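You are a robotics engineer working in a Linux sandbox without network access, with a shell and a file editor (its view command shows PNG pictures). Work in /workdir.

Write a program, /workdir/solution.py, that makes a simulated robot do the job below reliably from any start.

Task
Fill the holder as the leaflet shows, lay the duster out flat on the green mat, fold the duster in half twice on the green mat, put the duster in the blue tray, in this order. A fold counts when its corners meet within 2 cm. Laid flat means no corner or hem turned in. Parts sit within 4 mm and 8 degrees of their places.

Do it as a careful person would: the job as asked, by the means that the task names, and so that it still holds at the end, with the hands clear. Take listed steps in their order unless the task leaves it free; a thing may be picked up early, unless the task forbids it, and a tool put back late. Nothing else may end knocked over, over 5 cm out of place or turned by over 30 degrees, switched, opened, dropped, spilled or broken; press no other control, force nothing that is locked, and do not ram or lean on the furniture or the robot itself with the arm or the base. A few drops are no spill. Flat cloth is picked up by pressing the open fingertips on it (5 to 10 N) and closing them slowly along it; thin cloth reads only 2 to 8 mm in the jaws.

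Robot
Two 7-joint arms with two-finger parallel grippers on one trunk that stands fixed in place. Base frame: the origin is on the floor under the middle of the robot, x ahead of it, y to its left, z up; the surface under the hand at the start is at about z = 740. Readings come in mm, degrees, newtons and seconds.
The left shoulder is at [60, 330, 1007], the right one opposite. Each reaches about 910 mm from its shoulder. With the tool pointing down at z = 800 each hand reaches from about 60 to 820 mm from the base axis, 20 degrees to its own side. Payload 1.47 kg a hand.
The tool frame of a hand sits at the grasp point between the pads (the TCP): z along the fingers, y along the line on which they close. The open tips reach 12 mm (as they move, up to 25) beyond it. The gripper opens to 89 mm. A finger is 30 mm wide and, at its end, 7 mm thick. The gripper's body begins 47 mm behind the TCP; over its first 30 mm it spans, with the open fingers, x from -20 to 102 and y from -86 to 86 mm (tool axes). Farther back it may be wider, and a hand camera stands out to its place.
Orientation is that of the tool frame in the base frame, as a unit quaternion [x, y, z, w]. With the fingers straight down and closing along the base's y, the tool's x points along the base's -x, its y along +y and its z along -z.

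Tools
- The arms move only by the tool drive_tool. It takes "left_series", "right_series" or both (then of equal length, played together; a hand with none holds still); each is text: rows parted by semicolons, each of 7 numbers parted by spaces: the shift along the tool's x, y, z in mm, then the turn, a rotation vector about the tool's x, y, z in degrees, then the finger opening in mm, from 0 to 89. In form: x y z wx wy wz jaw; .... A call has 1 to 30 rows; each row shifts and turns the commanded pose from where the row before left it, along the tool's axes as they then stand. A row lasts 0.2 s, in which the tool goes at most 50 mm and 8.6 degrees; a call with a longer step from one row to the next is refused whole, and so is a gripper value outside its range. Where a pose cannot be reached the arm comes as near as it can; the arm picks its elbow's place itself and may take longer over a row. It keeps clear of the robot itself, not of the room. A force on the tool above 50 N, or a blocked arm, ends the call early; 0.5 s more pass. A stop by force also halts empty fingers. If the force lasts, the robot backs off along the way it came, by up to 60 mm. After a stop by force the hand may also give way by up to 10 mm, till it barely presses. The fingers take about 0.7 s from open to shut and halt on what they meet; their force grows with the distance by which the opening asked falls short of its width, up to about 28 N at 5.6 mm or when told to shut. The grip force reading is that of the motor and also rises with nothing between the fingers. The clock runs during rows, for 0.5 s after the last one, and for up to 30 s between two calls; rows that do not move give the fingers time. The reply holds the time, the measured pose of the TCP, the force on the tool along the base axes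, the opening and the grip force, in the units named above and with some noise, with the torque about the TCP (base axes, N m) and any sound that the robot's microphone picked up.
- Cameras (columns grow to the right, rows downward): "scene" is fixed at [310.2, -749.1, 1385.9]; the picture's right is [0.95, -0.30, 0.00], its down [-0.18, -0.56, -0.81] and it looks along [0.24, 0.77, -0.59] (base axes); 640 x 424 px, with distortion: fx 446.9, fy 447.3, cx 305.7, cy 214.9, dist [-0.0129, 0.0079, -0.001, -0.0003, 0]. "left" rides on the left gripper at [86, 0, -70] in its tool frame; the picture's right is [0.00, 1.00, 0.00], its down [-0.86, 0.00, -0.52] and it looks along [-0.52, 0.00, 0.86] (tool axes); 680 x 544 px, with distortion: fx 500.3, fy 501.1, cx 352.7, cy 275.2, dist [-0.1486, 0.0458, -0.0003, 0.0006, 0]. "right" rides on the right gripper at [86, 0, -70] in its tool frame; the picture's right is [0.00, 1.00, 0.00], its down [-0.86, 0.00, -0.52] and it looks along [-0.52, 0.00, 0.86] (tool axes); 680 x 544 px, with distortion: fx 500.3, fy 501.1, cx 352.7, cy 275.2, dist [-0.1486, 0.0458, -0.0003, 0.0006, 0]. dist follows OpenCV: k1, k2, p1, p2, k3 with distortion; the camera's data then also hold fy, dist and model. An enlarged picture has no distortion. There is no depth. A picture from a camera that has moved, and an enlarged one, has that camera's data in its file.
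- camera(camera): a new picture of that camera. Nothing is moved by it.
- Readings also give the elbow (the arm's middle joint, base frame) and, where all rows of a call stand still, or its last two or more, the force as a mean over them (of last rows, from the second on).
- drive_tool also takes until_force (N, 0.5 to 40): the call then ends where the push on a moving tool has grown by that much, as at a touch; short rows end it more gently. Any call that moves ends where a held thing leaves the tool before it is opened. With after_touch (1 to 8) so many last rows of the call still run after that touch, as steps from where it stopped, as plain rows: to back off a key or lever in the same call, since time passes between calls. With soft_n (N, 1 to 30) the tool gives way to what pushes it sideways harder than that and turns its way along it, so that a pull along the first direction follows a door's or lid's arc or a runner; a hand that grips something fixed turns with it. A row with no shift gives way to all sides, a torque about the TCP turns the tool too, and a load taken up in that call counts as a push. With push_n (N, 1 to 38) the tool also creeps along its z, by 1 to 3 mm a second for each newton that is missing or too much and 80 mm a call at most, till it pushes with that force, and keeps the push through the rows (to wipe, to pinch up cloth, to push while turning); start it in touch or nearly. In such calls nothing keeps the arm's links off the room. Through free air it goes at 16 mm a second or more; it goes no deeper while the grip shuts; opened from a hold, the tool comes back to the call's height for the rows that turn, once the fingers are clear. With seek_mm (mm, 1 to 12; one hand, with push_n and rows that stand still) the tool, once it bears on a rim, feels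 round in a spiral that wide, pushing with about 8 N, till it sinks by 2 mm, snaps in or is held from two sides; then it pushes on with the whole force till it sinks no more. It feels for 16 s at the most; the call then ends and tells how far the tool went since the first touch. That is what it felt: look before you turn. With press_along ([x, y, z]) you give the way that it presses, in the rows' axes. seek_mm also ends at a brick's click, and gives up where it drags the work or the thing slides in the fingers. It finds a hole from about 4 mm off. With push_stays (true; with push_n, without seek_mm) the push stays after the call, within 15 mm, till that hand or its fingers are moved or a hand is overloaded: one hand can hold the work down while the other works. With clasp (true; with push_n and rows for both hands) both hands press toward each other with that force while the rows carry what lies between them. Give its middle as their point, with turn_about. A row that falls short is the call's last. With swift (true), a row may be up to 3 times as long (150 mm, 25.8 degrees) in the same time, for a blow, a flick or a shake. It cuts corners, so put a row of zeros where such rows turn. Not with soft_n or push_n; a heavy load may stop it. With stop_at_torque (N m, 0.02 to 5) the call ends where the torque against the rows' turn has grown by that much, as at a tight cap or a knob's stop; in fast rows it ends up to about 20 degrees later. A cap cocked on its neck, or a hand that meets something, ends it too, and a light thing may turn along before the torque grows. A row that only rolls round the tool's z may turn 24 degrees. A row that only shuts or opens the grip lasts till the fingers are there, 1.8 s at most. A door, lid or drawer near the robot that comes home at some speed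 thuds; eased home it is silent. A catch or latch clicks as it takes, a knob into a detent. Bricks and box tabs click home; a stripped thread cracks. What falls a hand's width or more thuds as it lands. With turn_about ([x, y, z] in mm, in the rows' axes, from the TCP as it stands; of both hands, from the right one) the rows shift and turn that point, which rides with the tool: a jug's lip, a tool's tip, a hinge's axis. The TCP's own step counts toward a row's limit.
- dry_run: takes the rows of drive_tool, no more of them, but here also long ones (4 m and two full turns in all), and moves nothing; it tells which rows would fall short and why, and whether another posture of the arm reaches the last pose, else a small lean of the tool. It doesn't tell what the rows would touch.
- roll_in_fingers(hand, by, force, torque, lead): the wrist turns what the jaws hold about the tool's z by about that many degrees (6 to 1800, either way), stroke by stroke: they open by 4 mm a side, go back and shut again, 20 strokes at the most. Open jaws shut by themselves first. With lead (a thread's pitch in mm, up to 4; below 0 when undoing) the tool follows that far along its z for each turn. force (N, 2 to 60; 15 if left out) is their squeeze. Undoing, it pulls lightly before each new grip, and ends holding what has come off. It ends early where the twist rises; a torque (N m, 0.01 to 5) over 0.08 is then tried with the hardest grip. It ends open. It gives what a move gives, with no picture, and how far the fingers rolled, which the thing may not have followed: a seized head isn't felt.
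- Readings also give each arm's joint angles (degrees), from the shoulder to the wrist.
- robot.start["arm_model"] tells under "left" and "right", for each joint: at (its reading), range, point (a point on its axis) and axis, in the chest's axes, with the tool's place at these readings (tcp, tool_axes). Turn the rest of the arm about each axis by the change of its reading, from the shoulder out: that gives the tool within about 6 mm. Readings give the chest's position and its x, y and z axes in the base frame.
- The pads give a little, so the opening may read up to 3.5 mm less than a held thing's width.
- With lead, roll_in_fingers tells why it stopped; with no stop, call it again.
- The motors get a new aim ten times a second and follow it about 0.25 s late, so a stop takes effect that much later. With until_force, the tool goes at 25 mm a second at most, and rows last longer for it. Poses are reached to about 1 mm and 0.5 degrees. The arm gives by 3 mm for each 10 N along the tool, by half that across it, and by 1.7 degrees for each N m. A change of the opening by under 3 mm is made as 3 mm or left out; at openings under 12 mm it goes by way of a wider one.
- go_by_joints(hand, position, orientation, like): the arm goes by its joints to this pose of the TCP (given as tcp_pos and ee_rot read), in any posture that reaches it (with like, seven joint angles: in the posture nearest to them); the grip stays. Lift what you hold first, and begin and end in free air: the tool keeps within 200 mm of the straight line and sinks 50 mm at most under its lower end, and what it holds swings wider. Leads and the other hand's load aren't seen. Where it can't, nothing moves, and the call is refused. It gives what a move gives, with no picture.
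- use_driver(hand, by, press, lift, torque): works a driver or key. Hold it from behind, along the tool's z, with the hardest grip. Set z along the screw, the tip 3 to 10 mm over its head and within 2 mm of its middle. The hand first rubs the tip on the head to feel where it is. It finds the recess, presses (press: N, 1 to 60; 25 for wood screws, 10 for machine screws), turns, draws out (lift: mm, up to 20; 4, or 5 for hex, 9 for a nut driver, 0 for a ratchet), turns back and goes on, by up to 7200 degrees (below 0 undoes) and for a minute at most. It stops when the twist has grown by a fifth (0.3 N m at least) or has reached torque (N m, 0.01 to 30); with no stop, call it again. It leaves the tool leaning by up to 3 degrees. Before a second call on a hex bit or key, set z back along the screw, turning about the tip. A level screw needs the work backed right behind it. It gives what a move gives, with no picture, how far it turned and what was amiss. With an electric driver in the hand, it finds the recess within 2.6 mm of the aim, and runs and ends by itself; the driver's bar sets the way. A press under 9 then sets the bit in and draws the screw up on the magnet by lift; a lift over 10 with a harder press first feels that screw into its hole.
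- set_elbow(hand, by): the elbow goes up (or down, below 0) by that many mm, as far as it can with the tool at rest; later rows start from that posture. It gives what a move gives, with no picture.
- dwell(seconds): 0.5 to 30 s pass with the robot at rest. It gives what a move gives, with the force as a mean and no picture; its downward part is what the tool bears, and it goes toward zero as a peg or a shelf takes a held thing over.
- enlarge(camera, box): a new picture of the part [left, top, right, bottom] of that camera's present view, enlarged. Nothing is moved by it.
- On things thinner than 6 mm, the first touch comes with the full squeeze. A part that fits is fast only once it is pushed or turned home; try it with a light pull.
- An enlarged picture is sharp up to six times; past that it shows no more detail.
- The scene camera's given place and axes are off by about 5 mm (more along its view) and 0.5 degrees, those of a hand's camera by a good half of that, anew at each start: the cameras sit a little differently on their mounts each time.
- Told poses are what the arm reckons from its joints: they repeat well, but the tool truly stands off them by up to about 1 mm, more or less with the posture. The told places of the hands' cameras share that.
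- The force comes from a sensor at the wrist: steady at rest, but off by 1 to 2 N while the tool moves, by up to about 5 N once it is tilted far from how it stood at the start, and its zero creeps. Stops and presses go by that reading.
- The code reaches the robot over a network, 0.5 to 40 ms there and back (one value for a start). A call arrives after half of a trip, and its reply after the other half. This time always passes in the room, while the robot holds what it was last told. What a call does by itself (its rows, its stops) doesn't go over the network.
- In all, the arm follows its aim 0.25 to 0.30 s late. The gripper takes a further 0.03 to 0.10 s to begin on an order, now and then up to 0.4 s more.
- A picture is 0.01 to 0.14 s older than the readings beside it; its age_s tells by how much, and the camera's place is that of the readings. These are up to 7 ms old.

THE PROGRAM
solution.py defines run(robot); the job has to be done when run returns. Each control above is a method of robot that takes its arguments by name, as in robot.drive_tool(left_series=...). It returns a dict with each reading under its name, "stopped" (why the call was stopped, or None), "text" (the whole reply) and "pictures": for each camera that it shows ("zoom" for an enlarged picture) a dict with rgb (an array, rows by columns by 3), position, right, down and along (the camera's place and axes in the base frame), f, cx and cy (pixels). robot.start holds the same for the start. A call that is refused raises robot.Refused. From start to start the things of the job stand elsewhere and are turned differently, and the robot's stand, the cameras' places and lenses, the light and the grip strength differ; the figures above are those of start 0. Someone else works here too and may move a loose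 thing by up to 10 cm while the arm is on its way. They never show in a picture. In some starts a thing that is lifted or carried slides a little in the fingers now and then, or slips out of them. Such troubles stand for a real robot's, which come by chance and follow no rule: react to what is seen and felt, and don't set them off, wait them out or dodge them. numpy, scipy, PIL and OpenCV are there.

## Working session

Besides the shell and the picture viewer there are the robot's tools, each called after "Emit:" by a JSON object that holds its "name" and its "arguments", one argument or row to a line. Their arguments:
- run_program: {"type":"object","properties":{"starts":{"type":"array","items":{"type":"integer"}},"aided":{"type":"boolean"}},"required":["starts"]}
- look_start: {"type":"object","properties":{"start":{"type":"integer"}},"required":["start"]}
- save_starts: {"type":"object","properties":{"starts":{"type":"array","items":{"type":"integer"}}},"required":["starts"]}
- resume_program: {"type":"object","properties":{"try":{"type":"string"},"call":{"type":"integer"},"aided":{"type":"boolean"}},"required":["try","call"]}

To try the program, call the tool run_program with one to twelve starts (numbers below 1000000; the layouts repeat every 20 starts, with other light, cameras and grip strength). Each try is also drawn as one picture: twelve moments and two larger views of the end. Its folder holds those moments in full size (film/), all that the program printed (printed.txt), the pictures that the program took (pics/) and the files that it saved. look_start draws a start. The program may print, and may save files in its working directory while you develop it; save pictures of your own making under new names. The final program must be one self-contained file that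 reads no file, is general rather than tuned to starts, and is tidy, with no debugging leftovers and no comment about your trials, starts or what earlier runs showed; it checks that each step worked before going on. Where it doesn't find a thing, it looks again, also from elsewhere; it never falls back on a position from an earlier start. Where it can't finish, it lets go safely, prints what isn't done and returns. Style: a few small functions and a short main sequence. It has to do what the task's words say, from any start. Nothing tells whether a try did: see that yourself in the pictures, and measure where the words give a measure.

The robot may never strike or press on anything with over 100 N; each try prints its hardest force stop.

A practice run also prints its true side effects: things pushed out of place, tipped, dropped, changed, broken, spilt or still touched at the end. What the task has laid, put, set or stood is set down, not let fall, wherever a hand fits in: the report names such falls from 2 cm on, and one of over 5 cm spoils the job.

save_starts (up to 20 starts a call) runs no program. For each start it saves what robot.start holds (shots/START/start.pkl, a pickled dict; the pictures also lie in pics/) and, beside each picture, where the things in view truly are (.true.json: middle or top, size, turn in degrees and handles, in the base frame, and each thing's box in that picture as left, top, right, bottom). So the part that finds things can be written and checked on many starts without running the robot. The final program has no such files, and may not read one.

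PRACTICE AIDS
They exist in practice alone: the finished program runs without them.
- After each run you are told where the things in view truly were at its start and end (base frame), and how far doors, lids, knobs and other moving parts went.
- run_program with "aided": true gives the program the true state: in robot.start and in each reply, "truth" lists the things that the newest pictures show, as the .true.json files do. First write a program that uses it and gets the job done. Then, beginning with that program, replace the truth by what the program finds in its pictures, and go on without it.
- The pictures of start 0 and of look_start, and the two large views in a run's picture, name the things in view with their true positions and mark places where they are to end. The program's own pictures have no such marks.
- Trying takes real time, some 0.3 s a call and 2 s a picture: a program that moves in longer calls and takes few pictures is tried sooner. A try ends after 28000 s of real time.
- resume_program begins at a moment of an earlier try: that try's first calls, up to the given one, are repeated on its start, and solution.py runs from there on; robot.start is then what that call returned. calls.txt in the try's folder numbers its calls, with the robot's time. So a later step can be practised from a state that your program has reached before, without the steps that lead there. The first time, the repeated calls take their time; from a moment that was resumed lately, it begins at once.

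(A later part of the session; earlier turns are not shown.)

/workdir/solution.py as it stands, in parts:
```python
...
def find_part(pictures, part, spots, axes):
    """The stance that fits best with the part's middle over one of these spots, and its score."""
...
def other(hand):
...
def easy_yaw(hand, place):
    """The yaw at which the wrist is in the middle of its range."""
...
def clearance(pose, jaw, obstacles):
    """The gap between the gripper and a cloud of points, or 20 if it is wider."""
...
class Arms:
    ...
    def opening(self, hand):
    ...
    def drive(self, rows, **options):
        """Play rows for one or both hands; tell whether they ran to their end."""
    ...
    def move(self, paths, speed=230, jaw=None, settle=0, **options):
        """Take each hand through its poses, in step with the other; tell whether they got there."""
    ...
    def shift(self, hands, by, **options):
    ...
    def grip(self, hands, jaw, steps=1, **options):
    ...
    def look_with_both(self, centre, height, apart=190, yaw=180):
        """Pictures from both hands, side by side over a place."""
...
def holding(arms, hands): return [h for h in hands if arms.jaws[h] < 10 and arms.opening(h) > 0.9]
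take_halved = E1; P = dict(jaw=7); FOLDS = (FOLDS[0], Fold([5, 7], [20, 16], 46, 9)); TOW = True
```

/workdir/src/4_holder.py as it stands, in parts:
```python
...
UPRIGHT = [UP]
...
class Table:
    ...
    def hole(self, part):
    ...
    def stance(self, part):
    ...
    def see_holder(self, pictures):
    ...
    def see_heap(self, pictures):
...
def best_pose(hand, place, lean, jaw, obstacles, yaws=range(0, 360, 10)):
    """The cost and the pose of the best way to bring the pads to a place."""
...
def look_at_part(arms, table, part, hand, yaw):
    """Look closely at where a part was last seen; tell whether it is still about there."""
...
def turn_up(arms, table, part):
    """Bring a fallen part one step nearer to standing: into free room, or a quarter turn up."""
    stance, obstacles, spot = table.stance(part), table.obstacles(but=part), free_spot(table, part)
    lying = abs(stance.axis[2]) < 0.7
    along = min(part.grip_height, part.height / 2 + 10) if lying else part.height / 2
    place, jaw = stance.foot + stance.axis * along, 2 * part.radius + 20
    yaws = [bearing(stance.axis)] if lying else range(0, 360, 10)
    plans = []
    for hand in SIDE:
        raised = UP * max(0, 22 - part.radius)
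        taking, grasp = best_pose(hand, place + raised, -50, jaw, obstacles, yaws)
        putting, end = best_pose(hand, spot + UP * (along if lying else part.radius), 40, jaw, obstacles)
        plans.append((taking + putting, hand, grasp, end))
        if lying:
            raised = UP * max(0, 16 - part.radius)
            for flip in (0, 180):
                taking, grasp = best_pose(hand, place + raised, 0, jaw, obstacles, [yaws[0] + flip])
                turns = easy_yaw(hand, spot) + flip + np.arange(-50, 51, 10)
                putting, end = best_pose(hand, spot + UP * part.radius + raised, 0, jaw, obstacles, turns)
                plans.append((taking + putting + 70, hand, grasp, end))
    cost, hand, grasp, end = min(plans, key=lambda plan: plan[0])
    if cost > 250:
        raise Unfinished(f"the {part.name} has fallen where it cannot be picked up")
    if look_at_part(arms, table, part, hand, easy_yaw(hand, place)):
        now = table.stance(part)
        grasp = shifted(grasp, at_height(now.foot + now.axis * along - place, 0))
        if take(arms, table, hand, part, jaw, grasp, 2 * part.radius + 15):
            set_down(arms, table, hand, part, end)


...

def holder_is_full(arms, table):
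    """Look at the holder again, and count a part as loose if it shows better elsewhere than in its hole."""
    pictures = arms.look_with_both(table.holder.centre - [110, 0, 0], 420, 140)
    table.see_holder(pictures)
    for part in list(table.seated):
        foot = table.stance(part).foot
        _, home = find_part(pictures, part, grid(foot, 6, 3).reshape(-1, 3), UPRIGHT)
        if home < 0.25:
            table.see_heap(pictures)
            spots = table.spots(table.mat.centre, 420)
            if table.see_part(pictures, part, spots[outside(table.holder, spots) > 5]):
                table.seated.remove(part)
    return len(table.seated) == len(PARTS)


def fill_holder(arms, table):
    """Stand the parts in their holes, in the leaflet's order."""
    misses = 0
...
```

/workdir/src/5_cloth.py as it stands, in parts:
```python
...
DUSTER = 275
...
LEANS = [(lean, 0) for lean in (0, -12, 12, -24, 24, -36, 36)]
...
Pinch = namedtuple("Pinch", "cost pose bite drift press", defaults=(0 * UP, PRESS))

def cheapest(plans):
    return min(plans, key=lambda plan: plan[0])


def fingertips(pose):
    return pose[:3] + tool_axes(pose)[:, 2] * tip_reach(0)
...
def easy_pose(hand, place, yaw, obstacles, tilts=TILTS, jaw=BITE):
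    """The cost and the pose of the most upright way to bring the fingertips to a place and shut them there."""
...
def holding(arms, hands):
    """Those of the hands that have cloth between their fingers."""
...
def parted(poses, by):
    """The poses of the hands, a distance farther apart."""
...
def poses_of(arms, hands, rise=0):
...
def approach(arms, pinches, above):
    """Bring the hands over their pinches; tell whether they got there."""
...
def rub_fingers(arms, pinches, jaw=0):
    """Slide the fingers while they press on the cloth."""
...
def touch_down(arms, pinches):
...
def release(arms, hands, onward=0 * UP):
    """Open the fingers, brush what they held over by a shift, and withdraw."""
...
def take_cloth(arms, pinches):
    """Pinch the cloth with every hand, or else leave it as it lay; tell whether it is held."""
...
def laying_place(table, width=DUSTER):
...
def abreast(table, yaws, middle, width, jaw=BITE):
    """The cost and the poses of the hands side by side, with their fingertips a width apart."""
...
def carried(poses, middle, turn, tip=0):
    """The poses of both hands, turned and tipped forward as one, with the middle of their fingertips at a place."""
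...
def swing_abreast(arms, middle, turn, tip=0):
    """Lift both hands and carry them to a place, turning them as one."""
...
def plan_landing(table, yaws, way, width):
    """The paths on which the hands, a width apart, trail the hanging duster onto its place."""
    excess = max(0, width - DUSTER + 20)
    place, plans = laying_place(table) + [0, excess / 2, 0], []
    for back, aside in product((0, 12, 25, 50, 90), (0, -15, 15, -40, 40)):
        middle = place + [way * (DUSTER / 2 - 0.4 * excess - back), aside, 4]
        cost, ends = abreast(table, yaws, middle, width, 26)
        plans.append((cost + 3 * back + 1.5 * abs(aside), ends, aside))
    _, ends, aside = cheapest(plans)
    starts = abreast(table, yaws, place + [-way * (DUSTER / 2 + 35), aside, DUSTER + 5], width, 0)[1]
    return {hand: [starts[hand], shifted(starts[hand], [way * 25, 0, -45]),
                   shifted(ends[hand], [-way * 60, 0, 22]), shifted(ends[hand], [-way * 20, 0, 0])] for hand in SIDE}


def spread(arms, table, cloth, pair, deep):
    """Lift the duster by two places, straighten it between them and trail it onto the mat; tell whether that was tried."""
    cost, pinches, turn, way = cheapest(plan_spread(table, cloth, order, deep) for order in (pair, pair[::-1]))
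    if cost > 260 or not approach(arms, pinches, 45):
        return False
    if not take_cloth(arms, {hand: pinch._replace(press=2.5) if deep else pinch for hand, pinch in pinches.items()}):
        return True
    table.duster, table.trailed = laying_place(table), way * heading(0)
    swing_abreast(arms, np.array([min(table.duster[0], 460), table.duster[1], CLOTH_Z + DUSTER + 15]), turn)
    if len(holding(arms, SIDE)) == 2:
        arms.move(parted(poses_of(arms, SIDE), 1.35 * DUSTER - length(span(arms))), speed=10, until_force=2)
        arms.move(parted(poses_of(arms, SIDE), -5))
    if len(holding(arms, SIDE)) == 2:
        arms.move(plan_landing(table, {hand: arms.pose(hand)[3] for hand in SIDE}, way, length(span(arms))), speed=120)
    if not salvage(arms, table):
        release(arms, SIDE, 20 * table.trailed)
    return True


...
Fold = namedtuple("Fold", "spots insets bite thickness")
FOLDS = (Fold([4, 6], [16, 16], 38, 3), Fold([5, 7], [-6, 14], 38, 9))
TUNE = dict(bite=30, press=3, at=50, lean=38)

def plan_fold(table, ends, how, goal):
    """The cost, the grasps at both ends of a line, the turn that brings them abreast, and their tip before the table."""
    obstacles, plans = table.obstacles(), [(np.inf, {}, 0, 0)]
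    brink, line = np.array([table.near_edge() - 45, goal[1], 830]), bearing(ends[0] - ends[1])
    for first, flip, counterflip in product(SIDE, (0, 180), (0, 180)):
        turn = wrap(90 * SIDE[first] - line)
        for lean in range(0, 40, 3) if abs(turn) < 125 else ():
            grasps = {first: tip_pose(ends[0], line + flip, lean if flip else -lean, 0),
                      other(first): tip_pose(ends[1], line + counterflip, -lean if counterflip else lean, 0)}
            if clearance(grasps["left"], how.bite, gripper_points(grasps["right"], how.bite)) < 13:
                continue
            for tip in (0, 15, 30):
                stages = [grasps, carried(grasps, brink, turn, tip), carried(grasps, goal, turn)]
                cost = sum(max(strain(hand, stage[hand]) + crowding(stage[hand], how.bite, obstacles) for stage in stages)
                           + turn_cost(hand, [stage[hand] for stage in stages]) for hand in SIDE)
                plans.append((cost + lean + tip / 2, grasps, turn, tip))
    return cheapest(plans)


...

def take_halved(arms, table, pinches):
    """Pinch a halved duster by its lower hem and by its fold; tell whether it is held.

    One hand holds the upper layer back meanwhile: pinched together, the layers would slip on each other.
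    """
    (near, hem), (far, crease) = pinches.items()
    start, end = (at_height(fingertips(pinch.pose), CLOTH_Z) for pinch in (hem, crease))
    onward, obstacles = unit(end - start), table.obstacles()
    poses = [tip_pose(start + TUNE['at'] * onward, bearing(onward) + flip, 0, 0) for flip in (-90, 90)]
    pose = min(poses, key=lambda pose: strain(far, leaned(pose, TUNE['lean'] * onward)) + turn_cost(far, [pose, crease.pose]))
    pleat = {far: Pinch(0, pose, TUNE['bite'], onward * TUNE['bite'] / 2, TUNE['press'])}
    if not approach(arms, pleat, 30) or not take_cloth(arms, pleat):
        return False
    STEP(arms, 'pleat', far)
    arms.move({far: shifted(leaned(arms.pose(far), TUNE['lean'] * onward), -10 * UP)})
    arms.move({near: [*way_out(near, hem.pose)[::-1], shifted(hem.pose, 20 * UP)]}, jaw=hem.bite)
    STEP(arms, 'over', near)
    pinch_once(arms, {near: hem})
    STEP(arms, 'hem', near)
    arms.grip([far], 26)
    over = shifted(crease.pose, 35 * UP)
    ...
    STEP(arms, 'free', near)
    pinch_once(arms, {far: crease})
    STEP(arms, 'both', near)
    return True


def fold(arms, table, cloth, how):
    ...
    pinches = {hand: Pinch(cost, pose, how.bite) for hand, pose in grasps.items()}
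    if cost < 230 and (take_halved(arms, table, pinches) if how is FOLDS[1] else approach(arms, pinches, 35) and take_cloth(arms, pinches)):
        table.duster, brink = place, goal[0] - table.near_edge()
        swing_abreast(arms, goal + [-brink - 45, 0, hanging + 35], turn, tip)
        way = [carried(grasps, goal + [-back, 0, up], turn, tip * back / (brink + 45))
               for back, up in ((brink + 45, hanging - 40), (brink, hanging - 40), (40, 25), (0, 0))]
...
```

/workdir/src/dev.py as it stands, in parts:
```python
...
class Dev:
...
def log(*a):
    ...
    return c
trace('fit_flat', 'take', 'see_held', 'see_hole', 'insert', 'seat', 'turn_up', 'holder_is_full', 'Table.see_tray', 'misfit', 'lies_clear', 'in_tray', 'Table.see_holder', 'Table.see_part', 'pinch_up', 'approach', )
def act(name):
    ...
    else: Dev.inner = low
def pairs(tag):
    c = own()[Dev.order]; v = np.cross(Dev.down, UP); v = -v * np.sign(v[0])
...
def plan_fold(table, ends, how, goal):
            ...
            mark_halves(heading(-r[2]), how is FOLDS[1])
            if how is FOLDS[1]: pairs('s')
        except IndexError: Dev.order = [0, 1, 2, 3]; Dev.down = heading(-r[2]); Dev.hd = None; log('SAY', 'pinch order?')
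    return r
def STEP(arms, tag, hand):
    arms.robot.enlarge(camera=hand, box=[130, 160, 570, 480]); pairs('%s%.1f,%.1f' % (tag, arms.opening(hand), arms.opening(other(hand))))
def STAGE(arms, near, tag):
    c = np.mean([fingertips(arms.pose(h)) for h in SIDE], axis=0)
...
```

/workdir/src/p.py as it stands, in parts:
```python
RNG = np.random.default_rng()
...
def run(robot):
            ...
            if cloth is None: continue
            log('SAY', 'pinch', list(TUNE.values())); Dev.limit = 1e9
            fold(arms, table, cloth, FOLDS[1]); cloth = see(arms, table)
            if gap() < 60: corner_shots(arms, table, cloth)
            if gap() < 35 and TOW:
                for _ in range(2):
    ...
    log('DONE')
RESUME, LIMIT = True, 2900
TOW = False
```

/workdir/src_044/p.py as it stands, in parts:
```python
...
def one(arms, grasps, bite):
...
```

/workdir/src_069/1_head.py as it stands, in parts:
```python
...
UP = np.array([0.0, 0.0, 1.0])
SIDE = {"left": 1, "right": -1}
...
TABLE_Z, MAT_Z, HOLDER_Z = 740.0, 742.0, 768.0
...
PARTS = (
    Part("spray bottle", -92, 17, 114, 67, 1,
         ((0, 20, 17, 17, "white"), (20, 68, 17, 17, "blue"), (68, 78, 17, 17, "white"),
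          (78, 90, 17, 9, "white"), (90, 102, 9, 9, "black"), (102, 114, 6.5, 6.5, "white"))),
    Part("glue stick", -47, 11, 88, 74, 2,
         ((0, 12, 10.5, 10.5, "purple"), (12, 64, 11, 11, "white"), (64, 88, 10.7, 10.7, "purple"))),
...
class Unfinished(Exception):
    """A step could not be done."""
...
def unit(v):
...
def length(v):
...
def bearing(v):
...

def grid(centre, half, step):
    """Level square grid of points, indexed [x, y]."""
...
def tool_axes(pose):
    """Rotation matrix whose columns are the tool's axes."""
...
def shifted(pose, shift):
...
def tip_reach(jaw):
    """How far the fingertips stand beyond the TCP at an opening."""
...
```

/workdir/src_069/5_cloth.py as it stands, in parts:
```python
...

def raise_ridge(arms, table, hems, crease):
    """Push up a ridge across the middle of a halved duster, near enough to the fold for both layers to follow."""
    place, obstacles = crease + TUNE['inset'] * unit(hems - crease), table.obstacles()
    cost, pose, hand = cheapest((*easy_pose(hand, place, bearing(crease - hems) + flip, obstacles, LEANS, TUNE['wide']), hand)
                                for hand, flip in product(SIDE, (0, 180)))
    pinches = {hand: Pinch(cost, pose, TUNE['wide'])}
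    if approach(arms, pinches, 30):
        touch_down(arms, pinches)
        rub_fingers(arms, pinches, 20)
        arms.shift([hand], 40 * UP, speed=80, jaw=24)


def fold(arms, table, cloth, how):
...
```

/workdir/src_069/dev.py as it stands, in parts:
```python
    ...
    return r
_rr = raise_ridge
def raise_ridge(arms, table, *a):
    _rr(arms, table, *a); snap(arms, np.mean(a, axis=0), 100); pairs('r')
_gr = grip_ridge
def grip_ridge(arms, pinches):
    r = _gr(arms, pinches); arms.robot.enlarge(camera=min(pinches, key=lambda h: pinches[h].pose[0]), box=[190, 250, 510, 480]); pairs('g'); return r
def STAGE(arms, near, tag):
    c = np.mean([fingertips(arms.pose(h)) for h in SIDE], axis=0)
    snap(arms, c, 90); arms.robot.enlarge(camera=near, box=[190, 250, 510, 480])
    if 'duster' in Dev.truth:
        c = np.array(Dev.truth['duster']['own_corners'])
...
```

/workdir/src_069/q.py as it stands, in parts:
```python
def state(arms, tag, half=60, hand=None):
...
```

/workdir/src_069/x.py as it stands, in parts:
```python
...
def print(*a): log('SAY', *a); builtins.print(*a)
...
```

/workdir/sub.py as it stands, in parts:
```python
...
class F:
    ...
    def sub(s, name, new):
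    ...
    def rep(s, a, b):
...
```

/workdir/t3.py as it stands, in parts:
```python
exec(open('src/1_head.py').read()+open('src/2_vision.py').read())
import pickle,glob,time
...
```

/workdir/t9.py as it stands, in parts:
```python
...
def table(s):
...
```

View /workdir/v/a.jpg

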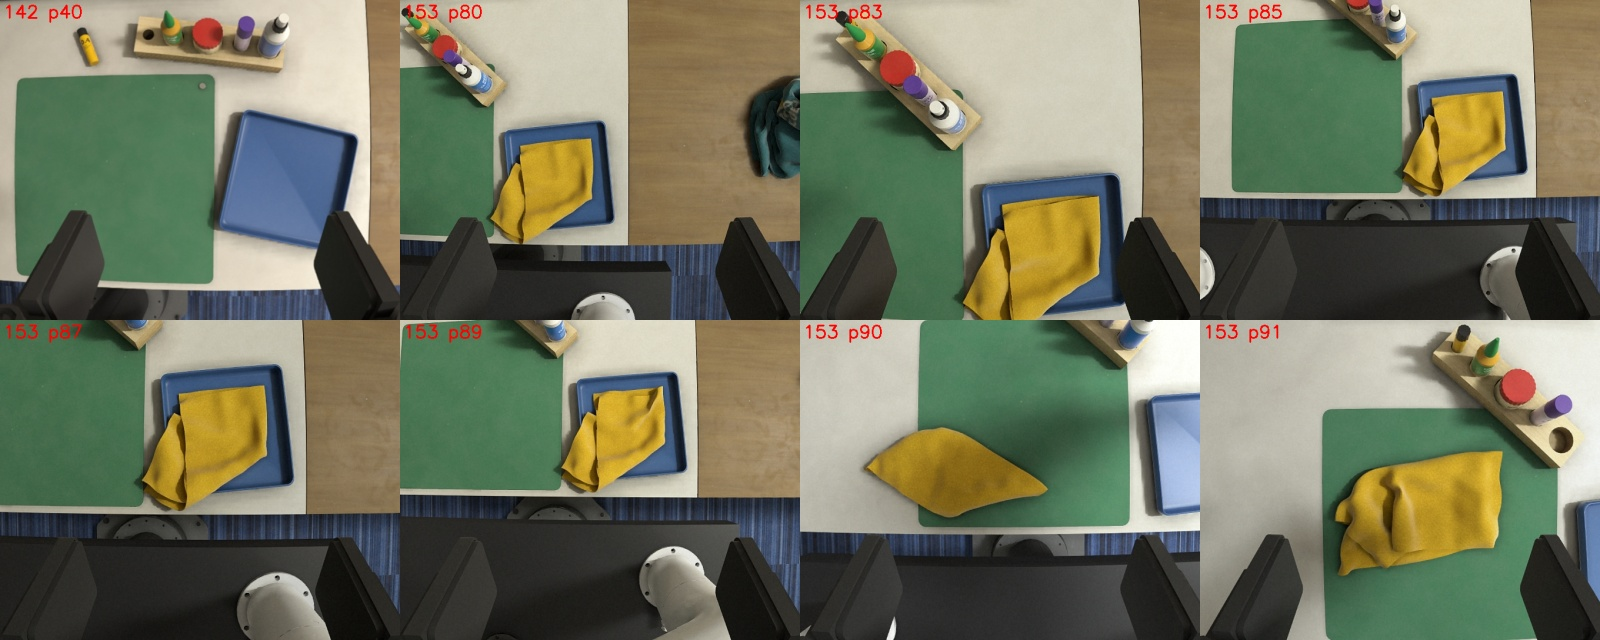

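```bash
cd /workdir; python3 - <<'E'
from sub import F
h=F('4_holder.py')
h.rep('''        if lying:
            raised = UP * max(0, 16 - part.radius)
            for flip in (0, 180):
                taking, grasp = best_pose(hand, place + raised, 0, jaw, obstacles, [yaws[0] + flip])
                turns = easy_yaw(hand, spot) + flip + np.arange(-50, 51, 10)
                putting, end = best_pose(hand, spot + UP * part.radius + raised, 0, jaw, obstacles, turns)
                plans.append((taking + putting + 70, hand, grasp, end))
    cost, hand, grasp, end = min(plans, key=lambda plan: plan[0])
    if cost > 250:
        raise Unfinished(f"the {part.name} has fallen where it cannot be picked up")
    if look_at_part(''','''        for flip, lean in product((0, 180), (0, -20, 20, -40, 40) if lying else ()):
            raised = UP * max(0, 16 + abs(lean) / 6 - part.radius)
            taking, grasp = best_pose(hand, place + raised, lean, jaw, obstacles, [yaws[0] + flip])
            turns = easy_yaw(hand, spot) + flip + np.arange(-50, 51, 10)
            putting, end = best_pose(hand, spot + UP * part.radius + raised, lean, jaw, obstacles, turns)
            plans.append((taking + putting + 70 + abs(lean) / 2, hand, grasp, end))
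    cost, hand, grasp, end = cheapest(plans)
    if cost > 250 + 3 * table.goes:
        table.stances[part] = None
    elif look_at_part(''')
h.rep("    return min(plans, key=lambda plan: plan[0])","    return cheapest(plans)")
h.sub('holder_is_full','''
def holder_is_full(arms, table):
    """Look at the holder again, from elsewhere if need be, and count a part as loose if it does not show in its hole."""
    unseen = table.seated
    for back, height, apart in ((110, 420, 140), (200, 400, 140), (20, 480, 230)):
        pictures = arms.look_with_both(table.holder.centre - [back, 0, 0], height, apart)
        table.see_holder(pictures)
        unseen = {part for part in unseen
                  if find_part(pictures, part, grid(table.stance(part).foot, 6, 3).reshape(-1, 3), UPRIGHT)[1] < 0.25}
        if unseen:
            table.see_heap(pictures)
            unseen = {part for part in unseen if length(table.heap - table.hole(part)).min(initial=99) > 20}
        if not unseen:
            break
    table.seated -= unseen
    return len(table.seated) == len(PARTS)
''')
f=F('5_cloth.py')
f.sub('cheapest','')
g=F('1_head.py')
g.rep('def grid(centre','''def cheapest(plans):
    return min(plans, key=lambda plan: plan[0])


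def grid(centre''')
f.rep('''    place, plans = laying_place(table) + [0, excess / 2, 0], []
    for back, aside in product((0, 12, 25, 50, 90), (0, -15, 15, -40, 40)):
        middle = place + [way * (DUSTER / 2 - 0.4 * excess - back), aside, 4]
        cost, ends = abreast(table, yaws, middle, width, 26)
        plans.append((cost + 3 * back + 1.5 * abs(aside), ends, aside))
''','''    place, obstacles, plans = laying_place(table) + [0, excess / 2, 0], table.obstacles(), [(np.inf, None, 0)]
    for back, aside in product((0, 12, 25, 50, 90, 140), (0, -15, 15, -40, 40, -80, 80)):
        cost = 3 * back + 1.5 * abs(aside)
        if cost < cheapest(plans)[0]:
            putting, ends = abreast(table, yaws, place + [way * (DUSTER / 2 - 0.4 * excess - back), aside, 4], width, 26)
            gap = min(clearance(shifted(end, [way * ahead, 0, up]), 26, obstacles[obstacles[:, 2] > HOLDER_Z + 5])
                      for end in ends.values() for ahead, up in ((-60, 22), (-20, 0), (20, 6), (20, 50)))
            plans.append((cost + putting + 100 * max(0, 3 - gap), ends, aside))
''')
f.rep("Fold([5, 7], [-6, 14], 38, 9)","Fold([5, 7], [20, 16], 46, 9)")
f.rep("TUNE = dict(bite=30, press=3, at=50, lean=38)","TUNE = dict(jaw=7, wide=72, wiggle=1)")
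f.sub('leaned','''
def raise_ridge(arms, table, hems, crease):
    """Push up a ridge across the middle of a halved duster, near enough to the fold for both layers to follow."""
    place, obstacles = crease + 50 * unit(hems - crease), table.obstacles()
    cost, pose, hand = cheapest((*easy_pose(hand, place, bearing(crease - hems) + flip, obstacles, LEANS, TUNE['wide']), hand)
                                for hand, flip in product(SIDE, (0, 180)))
    pinches = {hand: Pinch(cost, pose, TUNE['wide'])}
    if approach(arms, pinches, 30):
        touch_down(arms, pinches)
        rub_fingers(arms, pinches, 20)
        arms.shift([hand], 45 * UP, speed=80, jaw=24)
''')
f.sub('take_halved','''
def squeeze_ridge(arms, hand, jaw):
    """Shut the fingers on the ridge, easing it from side to side while it is wedged between them; tell whether they shut."""
    across = tool_axes(arms.pose(hand))[:, 1]
    for aside in (0, 14, -14):
        if aside:
            arms.grip([hand], 18)
            arms.move({hand: [shifted(arms.pose(hand), aside * across), arms.pose(hand)]}, speed=40)
        arms.grip([hand], jaw, steps=1 if aside else 6 if jaw else 2)
        log('SAY', 'pinch', hand[0], arms.opening(hand))
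        if arms.opening(hand) < max(jaw + 1, 6.5) or jaw and not TUNE['wiggle']:
            return True
    return False


def take_ridge(arms, pinches):
    """Take the ridge firmly at the fold and lightly at the hems, or else leave it; tell whether it is held.

    A hard squeeze at the hems would drive the inner layer out of the outer one.
    """
    hems, crease = pinches
    touch_down(arms, pinches)
    arms.drive({hand: [[0] * 6 + [arms.jaws[hand]]] * 4 for hand in pinches}, push_n=4)
    arms.shift(pinches, 6 * UP)
    held = squeeze_ridge(arms, crease, 0) and squeeze_ridge(arms, hems, TUNE['jaw'])
    if held:
        arms.move(parted(poses_of(arms, SIDE, 18), -3), speed=60)
    else:
        release(arms, pinches)
    return held
''')
f.rep("if cost < 230 and (take_halved(arms, table, pinches) if how is FOLDS[1] else approach(arms, pinches, 35) and take_cloth(arms, pinches)):","""if how is FOLDS[1]:
        raise_ridge(arms, table, *ends)
    if cost < 230 and approach(arms, pinches, 45) and (take_ridge if how is FOLDS[1] else take_cloth)(arms, pinches):""")
f.rep('''        swing_abreast(arms, goal + [-brink - 45, 0, hanging + 35], turn, tip)
        way =''','''        way =''')
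f.rep('''        if len(holding(arms, SIDE)) == 2:
            arms.move({hand: [poses[hand] for poses in way] for hand in SIDE}, speed=90)''','''        held = holding(arms, SIDE)
        swing_abreast(arms, goal + [-brink - 45, 0, hanging + 35], turn, tip)
        if holding(arms, SIDE) == held and not arms.state["stopped"]:
            arms.move({hand: [poses[hand] for poses in way] for hand in SIDE}, speed=90)''')
d=F('dev.py')
d.rep('def STAGE','''_rr = raise_ridge
def raise_ridge(arms, table, *a):
    _rr(arms, table, *a)
_sq = squeeze_ridge
def squeeze_ridge(arms, hand, jaw):
    if not jaw and 'duster' in Dev.truth: STEP(arms, 'r', other(hand))
    r = _sq(arms, hand, jaw)
    if jaw and 'duster' in Dev.truth: STEP(arms, 'g', hand)
    return r
def STAGE''')
d.rep("pairs('%s%.1f,%.1f' % (tag, arms.opening(hand), arms.opening(other(hand))))","pairs(tag)")
p=F('p.py')
p.rep("            log('SAY', 'pinch', list","            if not RESUME: TUNE.update(jaw=int(RNG.choice([7, 9, 11])), wide=int(RNG.choice([72, 80])), wiggle=int(RNG.integers(2)))\n            log('SAY', 'pinch', list")
p.rep('RESUME, LIMIT = True, 2900','RESUME, LIMIT = False, 2700'); p.rep('TOW = False','TOW = True')
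E
./build.sh p; grep -n "def touch_down" -A4 src/5_cloth.py; python3 -c "
import solution as S
print([round(S.tip_reach(j),1) for j in (0,20,46,72,80,89)])"
```

```text
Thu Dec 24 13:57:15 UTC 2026
251:def touch_down(arms, pinches):
252-    arms.move({hand: [shifted(pinch.pose, 14 * UP), shifted(pinch.pose, -22 * UP)]
253-               for hand, pinch in pinches.items()}, speed=25, until_force=3)
254-
255-
[np.float64(24.3), np.float64(25.0), np.float64(23.2), np.float64(17.9), np.float64(15.4), np.float64(12.0)]
```

```bash
cd /workdir; python3 - <<'E'
from sub import F
f=F('5_cloth.py')
f.rep('''    held = squeeze_ridge(arms, crease, 0) and squeeze_ridge(arms, hems, TUNE['jaw'])
    if held:
        arms.move(parted(poses_of(arms, SIDE, 18), -3), speed=60)
    else:
''','''    held = (squeeze_ridge(arms, crease, 0) and squeeze_ridge(arms, hems, TUNE['jaw'])
            and arms.move(parted(poses_of(arms, SIDE, 18), -3), speed=60) and bool(holding(arms, [crease])))
    if not held:
''')
f.rep('''        held = holding(arms, SIDE)
''','')
f.rep('''        if holding(arms, SIDE) == held and not arms.state["stopped"]:
            arms.move({hand: [poses[hand] for poses in way] for hand in SIDE}, speed=90)
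''','''        if not arms.state["stopped"]:
            arms.move({hand: [poses[hand] for poses in way] for hand in SIDE}, speed=90)
        if arms.state["stopped"]:
            arms.grip(SIDE, 0)
''')
f.rep("way = [carried(grasps, goal + [-back","way = [carried(poses_of(arms, SIDE), goal + [-back")
F('p.py').rep('gap() < 35 and TOW','gap() < 26 and TOW')
E
./build.sh p; sed -n '/^def fold(/,/^def plan_tow/p' src/5_cloth.py
```

```text
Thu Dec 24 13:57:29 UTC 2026
def fold(arms, table, cloth, how):
    """Lift the duster by both ends of its middle line, and lay it down halved, with the fold at the far side.

    It hangs in front of the table first and is dragged in over the edge, so that no corner gets tucked under.
    """
    cloth = cloth._replace(frame=exact_frame(arms, table, cloth))
    ends, hanging = hem_spots(cloth)[how.spots], (DUSTER - how.bite) / 2
    line = ends[0] - ends[1]
    place = np.array([table.mat.centre[0] - 78, laying_place(table, length(line))[1], CLOTH_Z])
    goal = place + [hanging - DUSTER / 4, 0, how.thickness]
    cost, grasps, turn, tip = plan_fold(table, ends + np.outer(np.multiply(how.insets, [-1, 1]), unit(line)), how, goal)
    pinches = {hand: Pinch(cost, pose, how.bite) for hand, pose in grasps.items()}
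    if how is FOLDS[1]:
        raise_ridge(arms, table, *ends)
    if cost < 230 and approach(arms, pinches, 45) and (take_ridge if how is FOLDS[1] else take_cloth)(arms, pinches):
        table.duster, brink = place, goal[0] - table.near_edge()
        way = [carried(poses_of(arms, SIDE), goal + [-back, 0, up], turn, tip * back / (brink + 45))
               for back, up in ((brink + 45, hanging - 40), (brink, hanging - 40), (40, 25), (0, 0))]
        swing_abreast(arms, goal + [-brink - 45, 0, hanging + 35], turn, tip)
        if not arms.state["stopped"]:
            arms.move({hand: [poses[hand] for poses in way] for hand in SIDE}, speed=90)
        if arms.state["stopped"]:
            arms.grip(SIDE, 0)
        table.crossing = fingertips(arms.pose(list(grasps)[1]))
        if not salvage(arms, table):
            tip_over(arms, SIDE, heading(0))


def plan_tow(table, cloth, hand, flip):
```

Emit:
{"name": "run_program", "arguments": {
  "starts": [160,162,165,166,168,170,171,173,174,175,177,178],
  "aided": true
}}

```text
start 160: the program ran to its end; ended at 1106 s after 537 calls; force stops 0; side effects: none; picture: runs/075_start160/film.png
truly, at the start (base frame, mm): wooden holder middle [735.0, 40.0, 755.0], turned -109.0 degrees; spray bottle middle [512.0, -22.0, 799.0], turned -138.0 degrees; glue stick middle [481.0, 134.0, 786.0], turned 9.0 degrees; grease pot middle [482.0, 75.0, 766.0], turned 149.0 degrees; oil bottle middle [607.0, -133.0, 791.0], turned 152.0 degrees; nozzle tube middle [577.0, 82.0, 774.0], turned 14.0 degrees; duster middle [469.0, 250.0, 759.0], its own corners [[576.0, 292.0, 756.0], [538.0, 220.0, 758.0], [364.0, 202.0, 741.0], [465.0, 319.0, 741.0]], 24% lying open; green mat top [547.0, 2.0,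 742.0], turned -90.0 degrees; blue tray top [491.0, -302.0, 744.0], turned -92.0 degrees; blue tray middle [491.0, -302.0, 751.0], turned -92.0 degrees
truly, at the end (base frame, mm): wooden holder middle [735.0, 40.0, 755.0], turned -109.0 degrees; spray bottle middle [765.0, 128.0, 807.0], turned -109.0 degrees; glue stick middle [750.0, 85.0, 794.0], turned -29.0 degrees; grease pot middle [733.0, 38.0, 775.0], turned 168.0 degrees; oil bottle middle [718.0, -12.0, 800.0], turned -158.0 degrees; nozzle tube middle [704.0, -51.0, 783.0], turned 32.0 degrees; duster middle [443.0, 124.0, 751.0], its own corners [[491.0, 41.0, 743.0], [406.0, 4.0, 770.0], [518.0, 50.0, 753.0], [492.0, 290.0, 761.0]], 41% lying open; green mat top [547.0, 2.0, 742.0], turned -90.0 degrees; blue tray top [491.0, -302.0, 744.0], turned -92.0 degrees; blue tray middle [491.0, -302.0, 751.0], turned -92.0 degrees

start 162: the program ran to its end; ended at 1208 s after 589 calls; force stops 0; side effects: none; picture: runs/075_start162/film.png
truly, at the start (base frame, mm): wooden holder middle [712.0, -310.0, 753.0], turned 84.0 degrees; spray bottle middle [587.0, -272.0, 799.0], turned 106.0 degrees; glue stick middle [379.0, -236.0, 786.0], turned -35.0 degrees; grease pot middle [488.0, -268.0, 766.0], turned 171.0 degrees; oil bottle middle [428.0, -183.0, 791.0], turned -171.0 degrees; nozzle tube middle [599.0, 2.0, 774.0], turned -75.0 degrees; duster middle [506.0, 167.0, 759.0], its own corners [[609.0, 205.0, 751.0], [570.0, 143.0, 752.0], [419.0, 140.0, 742.0], [473.0, 249.0, 741.0]], 23% lying open; green mat top [497.0, -148.0, 742.0], turned -90.0 degrees; blue tray top [496.0, -435.0, 744.0], turned -102.0 degrees; blue tray middle [496.0, -435.0, 751.0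], turned -102.0 degrees
truly, at the end (base frame, mm): wooden holder middle [712.0, -310.0, 753.0], turned 84.0 degrees; spray bottle middle [703.0, -401.0, 806.0], turned 116.0 degrees; glue stick middle [707.0, -356.0, 793.0], turned 157.0 degrees; grease pot middle [712.0, -305.0, 773.0], turned -147.0 degrees; oil bottle middle [716.0, -254.0, 798.0], turned -81.0 degrees; nozzle tube middle [723.0, -212.0, 781.0], turned -33.0 degrees; duster middle [423.0, -152.0, 748.0], its own corners [[362.0, -81.0, 752.0], [354.0, -96.0, 755.0], [331.0, -128.0, 743.0], [362.0, -110.0, 746.0]], 29% lying open; green mat top [497.0, -148.0, 742.0], turned -90.0 degrees; blue tray top [496.0, -435.0, 744.0], turned -102.0 degrees; blue tray middle [496.0, -435.0, 751.0], turned -102.0 degrees

start 165: the program ran to its end; ended at 1087 s after 505 calls; force stops 0; side effects: none; picture: runs/075_start165/film.png
truly, at the start (base frame, mm): wooden holder middle [708.0, -115.0, 753.0], turned -90.0 degrees; spray bottle middle [499.0, -270.0, 799.0], turned -20.0 degrees; glue stick middle [641.0, -125.0, 786.0], turned -109.0 degrees; grease pot middle [543.0, -6.0, 766.0], turned -28.0 degrees; oil bottle middle [392.0, -138.0, 791.0], turned -173.0 degrees; nozzle tube middle [492.0, -158.0, 774.0], turned 109.0 degrees; duster middle [493.0, 168.0, 757.0], its own corners [[597.0, 199.0, 741.0], [546.0, 137.0, 764.0], [402.0, 113.0, 741.0], [440.0, 248.0, 741.0]], 26% lying open; green mat top [497.0, -148.0, 742.0], turned -90.0 degrees; blue tray top [455.0, -442.0, 744.0], turned -84.0 degrees; blue tray middle [455.0, -442.0, 751.0], turned -84.0 degrees
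truly, at the end (base frame, mm): wooden holder middle [708.0, -115.0, 753.0], turned -90.0 degrees; spray bottle middle [709.0, -23.0, 806.0], turned -40.0 degrees; glue stick middle [709.0, -67.0, 793.0], turned -39.0 degrees; grease pot middle [709.0, -117.0, 773.0], turned -8.0 degrees; oil bottle middle [709.0, -170.0, 798.0], turned 168.0 degrees; nozzle tube middle [708.0, -212.0, 781.0], turned 119.0 degrees; duster middle [482.0, -58.0, 747.0], its own corners [[630.0, 64.0, 746.0], [372.0, 60.0, 741.0], [338.0, -186.0, 743.0], [585.0, -193.0, 760.0]], 89% lying open; green mat top [497.0, -148.0, 742.0], turned -90.0 degrees; blue tray top [536.0, -239.0, 746.0], turned 2.0 degrees; blue tray middle [536.0, -239.0, 753.0], turned 2.0 degrees

start 166: the program ran to its end; ended at 1021 s after 489 calls; force stops 0; side effects: none; picture: runs/075_start166/film.png
truly, at the start (base frame, mm): wooden holder middle [690.0, -190.0, 755.0], turned 118.0 degrees; spray bottle middle [652.0, 50.0, 799.0], turned -73.0 degrees; glue stick middle [434.0, -146.0, 786.0], turned -84.0 degrees; grease pot middle [517.0, -125.0, 766.0], turned 130.0 degrees; oil bottle middle [532.0, -191.0, 791.0], turned 27.0 degrees; nozzle tube middle [500.0, 81.0, 774.0], turned -56.0 degrees; duster middle [437.0, 279.0, 758.0], its own corners [[526.0, 344.0, 745.0], [500.0, 270.0, 761.0], [356.0, 197.0, 742.0], [407.0, 342.0, 741.0]], 23% lying open; green mat top [497.0, -48.0, 742.0], turned -90.0 degrees; blue tray top [456.0, -364.0, 744.0], turned -91.0 degrees; blue tray middle [456.0, -364.0, 751.0], turned -91.0 degrees
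truly, at the end (base frame, mm): wooden holder middle [691.0, -190.0, 755.0], turned 117.0 degrees; spray bottle middle [735.0, -272.0, 807.0], turned -103.0 degrees; glue stick middle [714.0, -232.0, 794.0], turned 147.0 degrees; grease pot middle [690.0, -185.0, 775.0], turned 39.0 degrees; oil bottle middle [666.0, -138.0, 800.0], turned -84.0 degrees; nozzle tube middle [647.0, -102.0, 783.0], turned -156.0 degrees; duster middle [446.0, -365.0, 748.0], its own corners [[378.0, -304.0, 752.0], [385.0, -304.0, 761.0], [382.0, -299.0, 745.0], [376.0, -303.0, 745.0]], 25% lying open; blue tray top [456.0, -364.0, 744.0], turned -91.0 degrees; blue tray middle [456.0, -364.0, 751.0], turned -91.0 degrees

start 168: the program ran to its end; ended at 1044 s after 484 calls; force stops 0; side effects: none; picture: runs/075_start168/film.png
truly, at the start (base frame, mm): wooden holder middle [639.0, 128.0, 755.0], turned 120.0 degrees; spray bottle middle [491.0, -40.0, 799.0], turned 121.0 degrees; glue stick middle [359.0, 94.0, 786.0], turned 10.0 degrees; grease pot middle [468.0, 77.0, 766.0], turned 24.0 degrees; oil bottle middle [432.0, -119.0, 791.0], turned 177.0 degrees; nozzle tube middle [590.0, -138.0, 774.0], turned -81.0 degrees; duster middle [400.0, 218.0, 760.0], its own corners [[506.0, 271.0, 744.0], [470.0, 199.0, 761.0], [308.0, 176.0, 743.0], [311.0, 267.0, 749.0]], 25% lying open; green mat top [447.0, 2.0, 742.0], turned -90.0 degrees; blue tray top [525.0, -292.0, 744.0], turned -85.0 degrees; blue tray middle [525.0, -292.0, 751.0], turned -85.0 degrees
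truly, at the end (base frame, mm): wooden holder middle [638.0, 127.0, 755.0], turned 119.0 degrees; spray bottle middle [684.0, 47.0, 807.0], turned 130.0 degrees; glue stick middle [662.0, 87.0, 794.0], turned 30.0 degrees; grease pot middle [637.0, 129.0, 775.0], turned 40.0 degrees; oil bottle middle [611.0, 176.0, 800.0], turned -164.0 degrees; nozzle tube middle [592.0, 212.0, 783.0], turned -144.0 degrees; duster middle [361.0, -13.0, 745.0], its own corners [[304.0, 122.0, 755.0], [302.0, 124.0, 746.0], [296.0, -153.0, 748.0], [307.0, -137.0, 764.0]], 50% lying open; green mat top [447.0, 2.0, 742.0], turned -90.0 degrees; blue tray top [525.0, -292.0, 744.0], turned -85.0 degrees

start 170: the program ran to its end; ended at 1116 s after 509 calls; force stops 0; side effects: none; picture: runs/075_start170/film.png
truly, at the start (base frame, mm): wooden holder middle [657.0, 242.0, 755.0], turned 90.0 degrees; spray bottle middle [544.0, 29.0, 799.0], turned -5.0 degrees; glue stick middle [601.0, -8.0, 786.0], turned -28.0 degrees; grease pot middle [539.0, -52.0, 766.0], turned 179.0 degrees; oil bottle middle [701.0, -61.0, 791.0], turned 166.0 degrees; nozzle tube middle [586.0, 90.0, 774.0], turned -108.0 degrees; duster middle [490.0, 299.0, 756.0], its own corners [[583.0, 331.0, 741.0], [540.0, 268.0, 769.0], [398.0, 242.0, 741.0], [433.0, 376.0, 742.0]], 26% lying open; green mat top [547.0, 52.0, 742.0], turned -90.0 degrees; blue tray top [521.0, -259.0, 744.0], turned -94.0 degrees; blue tray middle [521.0, -259.0, 751.0], turned -94.0 degrees
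truly, at the end (base frame, mm): wooden holder middle [686.0, 243.0, 755.0], turned 91.0 degrees; spray bottle middle [688.0, 153.0, 809.0], turned 17.0 degrees; glue stick middle [686.0, 197.0, 795.0], turned -87.0 degrees; grease pot middle [684.0, 248.0, 775.0], turned 170.0 degrees; oil bottle middle [685.0, 300.0, 799.0], turned -94.0 degrees; nozzle tube middle [682.0, 341.0, 781.0], turned 173.0 degrees; duster middle [481.0, 55.0, 743.0], its own corners [[358.0, 196.0, 731.0], [610.0, 174.0, 763.0], [611.0, -87.0, 747.0], [349.0, -59.0, 743.0]], 98% lying open; green mat top [547.0, 52.0, 742.0], turned -90.0 degrees; blue tray top [521.0, -259.0, 744.0], turned -94.0 degrees; blue tray middle [521.0, -259.0, 751.0], turned -94.0 degrees

start 171: the program ran to its end; ended at 1266 s after 636 calls; force stops 0; side effects: none; picture: runs/075_start171/film.png
truly, at the start (base frame, mm): wooden holder middle [635.0, -68.0, 755.0], turned 79.0 degrees; spray bottle middle [449.0, -107.0, 799.0], turned 159.0 degrees; glue stick middle [520.0, -20.0, 786.0], turned -121.0 degrees; grease pot middle [459.0, -209.0, 766.0], turned -167.0 degrees; oil bottle middle [356.0, -137.0, 791.0], turned 180.0 degrees; nozzle tube middle [361.0, -195.0, 774.0], turned 28.0 degrees; duster middle [374.0, 212.0, 758.0], its own corners [[481.0, 245.0, 742.0], [426.0, 178.0, 769.0], [281.0, 175.0, 742.0], [311.0, 282.0, 747.0]], 25% lying open; green mat top [447.0, -98.0, 742.0], turned -90.0 degrees; blue tray top [433.0, -380.0, 744.0], turned -88.0 degrees; blue tray middle [433.0, -380.0, 751.0], turned -88.0 degrees; leaflet middle [846.0, -107.0, 873.0], turned -90.0 degrees
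truly, at the end (base frame, mm): wooden holder middle [635.0, -68.0, 755.0], turned 79.0 degrees; spray bottle middle [620.0, -158.0, 808.0], turned 109.0 degrees; glue stick middle [627.0, -114.0, 795.0], turned -70.0 degrees; grease pot middle [637.0, -66.0, 774.0], turned -154.0 degrees; oil bottle middle [648.0, -14.0, 799.0], turned 148.0 degrees; nozzle tube middle [655.0, 28.0, 782.0], turned -2.0 degrees; duster middle [356.0, -101.0, 745.0], its own corners [[291.0, 36.0, 747.0], [295.0, -242.0, 743.0], [296.0, -238.0, 754.0], [300.0, 26.0, 760.0]], 51% lying open; green mat top [447.0, -98.0, 742.0], turned -90.0 degrees; blue tray top [433.0, -380.0, 744.0], turned -88.0 degrees

start 173: the program ran to its end; ended at 580 s after 277 calls; force stops 0; side effects: none; picture: runs/075_start173/film.png
truly, at the start (base frame, mm): wooden holder middle [580.0, -42.0, 755.0], turned 47.0 degrees; spray bottle middle [363.0, -95.0, 799.0], turned 16.0 degrees; glue stick middle [439.0, 118.0, 786.0], turned -61.0 degrees; grease pot middle [511.0, 182.0, 766.0], turned -85.0 degrees; oil bottle middle [335.0, 90.0, 791.0], turned -101.0 degrees; nozzle tube middle [289.0, 94.0, 774.0], turned 67.0 degrees; duster middle [347.0, 359.0, 756.0], its own corners [[447.0, 404.0, 741.0], [406.0, 341.0, 767.0], [254.0, 318.0, 741.0], [267.0, 414.0, 753.0]], 24% lying open; green mat top [397.0, 52.0, 742.0], turned -90.0 degrees; blue tray top [347.0, -249.0, 744.0], turned -84.0 degrees; blue tray middle [347.0, -249.0, 751.0], turned -84.0 degrees; leaflet middle [814.0, 25.0, 873.0], turned -90.0 degrees
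truly, at the end (base frame, mm): wooden holder middle [580.0, -42.0, 755.0], turned 47.0 degrees; spray bottle middle [518.0, -109.0, 809.0], turned 56.0 degrees; glue stick middle [549.0, -76.0, 795.0], turned -61.0 degrees; grease pot middle [581.0, -40.0, 775.0], turned -56.0 degrees; oil bottle middle [618.0, -1.0, 799.0], turned -72.0 degrees; nozzle tube middle [647.0, 30.0, 782.0], turned 47.0 degrees; duster middle [341.0, -250.0, 748.0], its own corners [[259.0, -206.0, 749.0], [265.0, -191.0, 749.0], [270.0, -191.0, 753.0], [270.0, -204.0, 758.0]], 27% lying open; green mat top [397.0, 52.0, 742.0], turned -90.0 degrees; blue tray top [349.0, -248.0, 744.0], turned -84.0 degrees; blue tray middle [349.0, -248.0, 751.0], turned -84.0 degrees; teal t-shirt middle [454.0, -709.0, 775.0], its own corners (two of the hem, then the upper outer ends) [[373.0, -704.0, 742.0], [449.0, -686.0, 741.0], [470.0, -807.0, 741.0], [393.0, -636.0, 743.0]], the middle of its top edge [546.0, -761.0, 742.0], 17% lying open

start 174: the program ran to its end; ended at 934 s after 460 calls; force stops 0; side effects: none; picture: runs/075_start174/film.png
truly, at the start (base frame, mm): wooden holder middle [630.0, -93.0, 755.0], turned 108.0 degrees; spray bottle middle [517.0, 56.0, 799.0], turned -180.0 degrees; glue stick middle [533.0, -66.0, 786.0], turned 7.0 degrees; grease pot middle [475.0, -12.0, 766.0], turned 19.0 degrees; oil bottle middle [363.0, -170.0, 791.0], turned -173.0 degrees; nozzle tube middle [346.0, 28.0, 774.0], turned 127.0 degrees; duster middle [413.0, 307.0, 757.0], its own corners [[494.0, 334.0, 741.0], [489.0, 272.0, 765.0], [296.0, 252.0, 741.0], [363.0, 386.0, 744.0]], 24% lying open; green mat top [447.0, -48.0, 742.0], turned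 -90.0 degrees; blue tray top [408.0, -331.0, 744.0], turned -80.0 degrees; blue tray middle [408.0, -331.0, 751.0], turned -80.0 degrees; leaflet middle [838.0, 40.0, 873.0], turned -85.0 degrees
truly, at the end (base frame, mm): wooden holder middle [630.0, -93.0, 755.0], turned 108.0 degrees; spray bottle middle [661.0, -181.0, 807.0], turned 150.0 degrees; glue stick middle [645.0, -139.0, 794.0], turned -74.0 degrees; grease pot middle [629.0, -91.0, 775.0], turned 47.0 degrees; oil bottle middle [614.0, -40.0, 800.0], turned 169.0 degrees; nozzle tube middle [601.0, -1.0, 783.0], turned 158.0 degrees; duster middle [398.0, -323.0, 748.0], its own corners [[323.0, -267.0, 750.0], [325.0, -267.0, 758.0], [321.0, -276.0, 761.0], [321.0, -273.0, 751.0]], 27% lying open; green mat top [447.0, -48.0, 742.0], turned -90.0 degrees; blue tray top [408.0, -331.0, 744.0], turned -80.0 degrees; blue tray middle [408.0, -331.0, 751.0], turned -80.0 degrees

start 175: the program ran to its end; ended at 1065 s after 489 calls; force stops 0; side effects: none; picture: runs/075_start175/film.png
truly, at the start (base frame, mm): wooden holder middle [692.0, -232.0, 755.0], turned 95.0 degrees; spray bottle middle [551.0, 20.0, 799.0], turned 129.0 degrees; glue stick middle [414.0, 25.0, 786.0], turned 171.0 degrees; grease pot middle [466.0, -104.0, 766.0], turned 67.0 degrees; oil bottle middle [515.0, -176.0, 791.0], turned 159.0 degrees; nozzle tube middle [442.0, -216.0, 774.0], turned -52.0 degrees; duster middle [451.0, 213.0, 759.0], its own corners [[547.0, 263.0, 741.0], [519.0, 191.0, 760.0], [378.0, 194.0, 742.0], [388.0, 284.0, 744.0]], 22% lying open; green mat top [497.0, -98.0, 742.0], turned -90.0 degrees; blue tray top [496.0, -398.0, 744.0], turned -92.0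 degrees; blue tray middle [496.0, -398.0, 751.0], turned -92.0 degrees
truly, at the end (base frame, mm): wooden holder middle [691.0, -232.0, 755.0], turned 96.0 degrees; spray bottle middle [701.0, -323.0, 807.0], turned 86.0 degrees; glue stick middle [696.0, -278.0, 794.0], turned 24.0 degrees; grease pot middle [690.0, -229.0, 774.0], turned 116.0 degrees; oil bottle middle [686.0, -176.0, 799.0], turned -89.0 degrees; nozzle tube middle [682.0, -135.0, 783.0], turned 6.0 degrees; duster middle [493.0, -130.0, 746.0], its own corners [[613.0, 11.0, 759.0], [617.0, -231.0, 752.0], [373.0, -283.0, 742.0], [362.0, -9.0, 748.0]], 89% lying open; green mat top [497.0, -98.0, 742.0], turned -90.0 degrees; blue tray top [496.0, -398.0, 744.0], turned -92.0 degrees

start 177: the program ran to its end; ended at 1207 s after 586 calls; force stops 0; side effects: none; picture: runs/075_start177/film.png
truly, at the start (base frame, mm): wooden holder middle [768.0, -71.0, 753.0], turned -86.0 degrees; spray bottle middle [523.0, 82.0, 799.0], turned 127.0 degrees; glue stick middle [582.0, -78.0, 786.0], turned -178.0 degrees; grease pot middle [685.0, -93.0, 766.0], turned 68.0 degrees; oil bottle middle [573.0, 7.0, 791.0], turned 37.0 degrees; nozzle tube middle [399.0, 30.0, 774.0], turned -145.0 degrees; duster middle [493.0, 279.0, 757.0], its own corners [[590.0, 335.0, 742.0], [560.0, 261.0, 761.0], [410.0, 240.0, 742.0], [411.0, 331.0, 741.0]], 24% lying open; green mat top [547.0, -48.0, 742.0], turned -90.0 degrees; blue tray top [595.0, -349.0, 744.0], turned -89.0 degrees
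truly, at the end (base frame, mm): wooden holder middle [768.0, -71.0, 753.0], turned -86.0 degrees; spray bottle middle [762.0, 20.0, 806.0], turned 107.0 degrees; glue stick middle [766.0, -24.0, 793.0], turned -178.0 degrees; grease pot middle [769.0, -74.0, 773.0], turned 98.0 degrees; oil bottle middle [773.0, -128.0, 798.0], turned 83.0 degrees; nozzle tube middle [777.0, -167.0, 781.0], turned -155.0 degrees; duster middle [469.0, -54.0, 748.0], its own corners [[416.0, 70.0, 743.0], [412.0, 58.0, 744.0], [404.0, -164.0, 750.0], [417.0, -176.0, 744.0]], 42% lying open; green mat top [547.0, -48.0, 742.0], turned -90.0 degrees; blue tray top [595.0, -349.0, 744.0], turned -89.0 degrees

start 178: the program ran to its end; ended at 381 s after 196 calls; force stops 0; side effects: none; picture: runs/075_start178/film.png
truly, at the start (base frame, mm): wooden holder middle [718.0, -214.0, 753.0], turned -79.0 degrees; spray bottle middle [570.0, -135.0, 799.0], turned -26.0 degrees; glue stick middle [432.0, 47.0, 786.0], turned -43.0 degrees; grease pot middle [448.0, -167.0, 766.0], turned 41.0 degrees; oil bottle middle [640.0, 37.0, 791.0], turned 105.0 degrees; nozzle tube middle [596.0, -204.0, 774.0], turned 29.0 degrees; duster middle [507.0, 184.0, 754.0], its own corners [[608.0, 199.0, 743.0], [581.0, 147.0, 764.0], [398.0, 104.0, 741.0], [480.0, 267.0, 741.0]], 25% lying open; green mat top [497.0, -98.0, 742.0], turned -90.0 degrees; blue tray top [525.0, -395.0, 744.0], turned -98.0 degrees; blue tray middle [525.0, -395.0, 751.0], turned -98.0 degrees
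truly, at the end (base frame, mm): wooden holder middle [718.0, -214.0, 753.0], turned -79.0 degrees; spray bottle middle [700.0, -125.0, 806.0], turned -41.0 degrees; glue stick middle [709.0, -169.0, 793.0], turned -23.0 degrees; grease pot middle [720.0, -218.0, 773.0], turned 81.0 degrees; oil bottle middle [725.0, -59.0, 754.0], turned 112.0 degrees; nozzle tube middle [596.0, -204.0, 774.0], turned 29.0 degrees; duster middle [507.0, 184.0, 754.0], its own corners [[608.0, 199.0, 743.0], [581.0, 147.0, 764.0], [398.0, 104.0, 741.0], [480.0, 267.0, 741.0]], 25% lying open; green mat top [497.0, -98.0, 742.0], turned -90.0 degrees; blue tray top [525.0, -395.0, 744.0], turned -98.0 degrees; leaflet middle [897.0, -201.0, 873.0], turned -88.0 degrees; blue tray middle [525.0, -395.0, 751.0], turned -98.0 degrees
```

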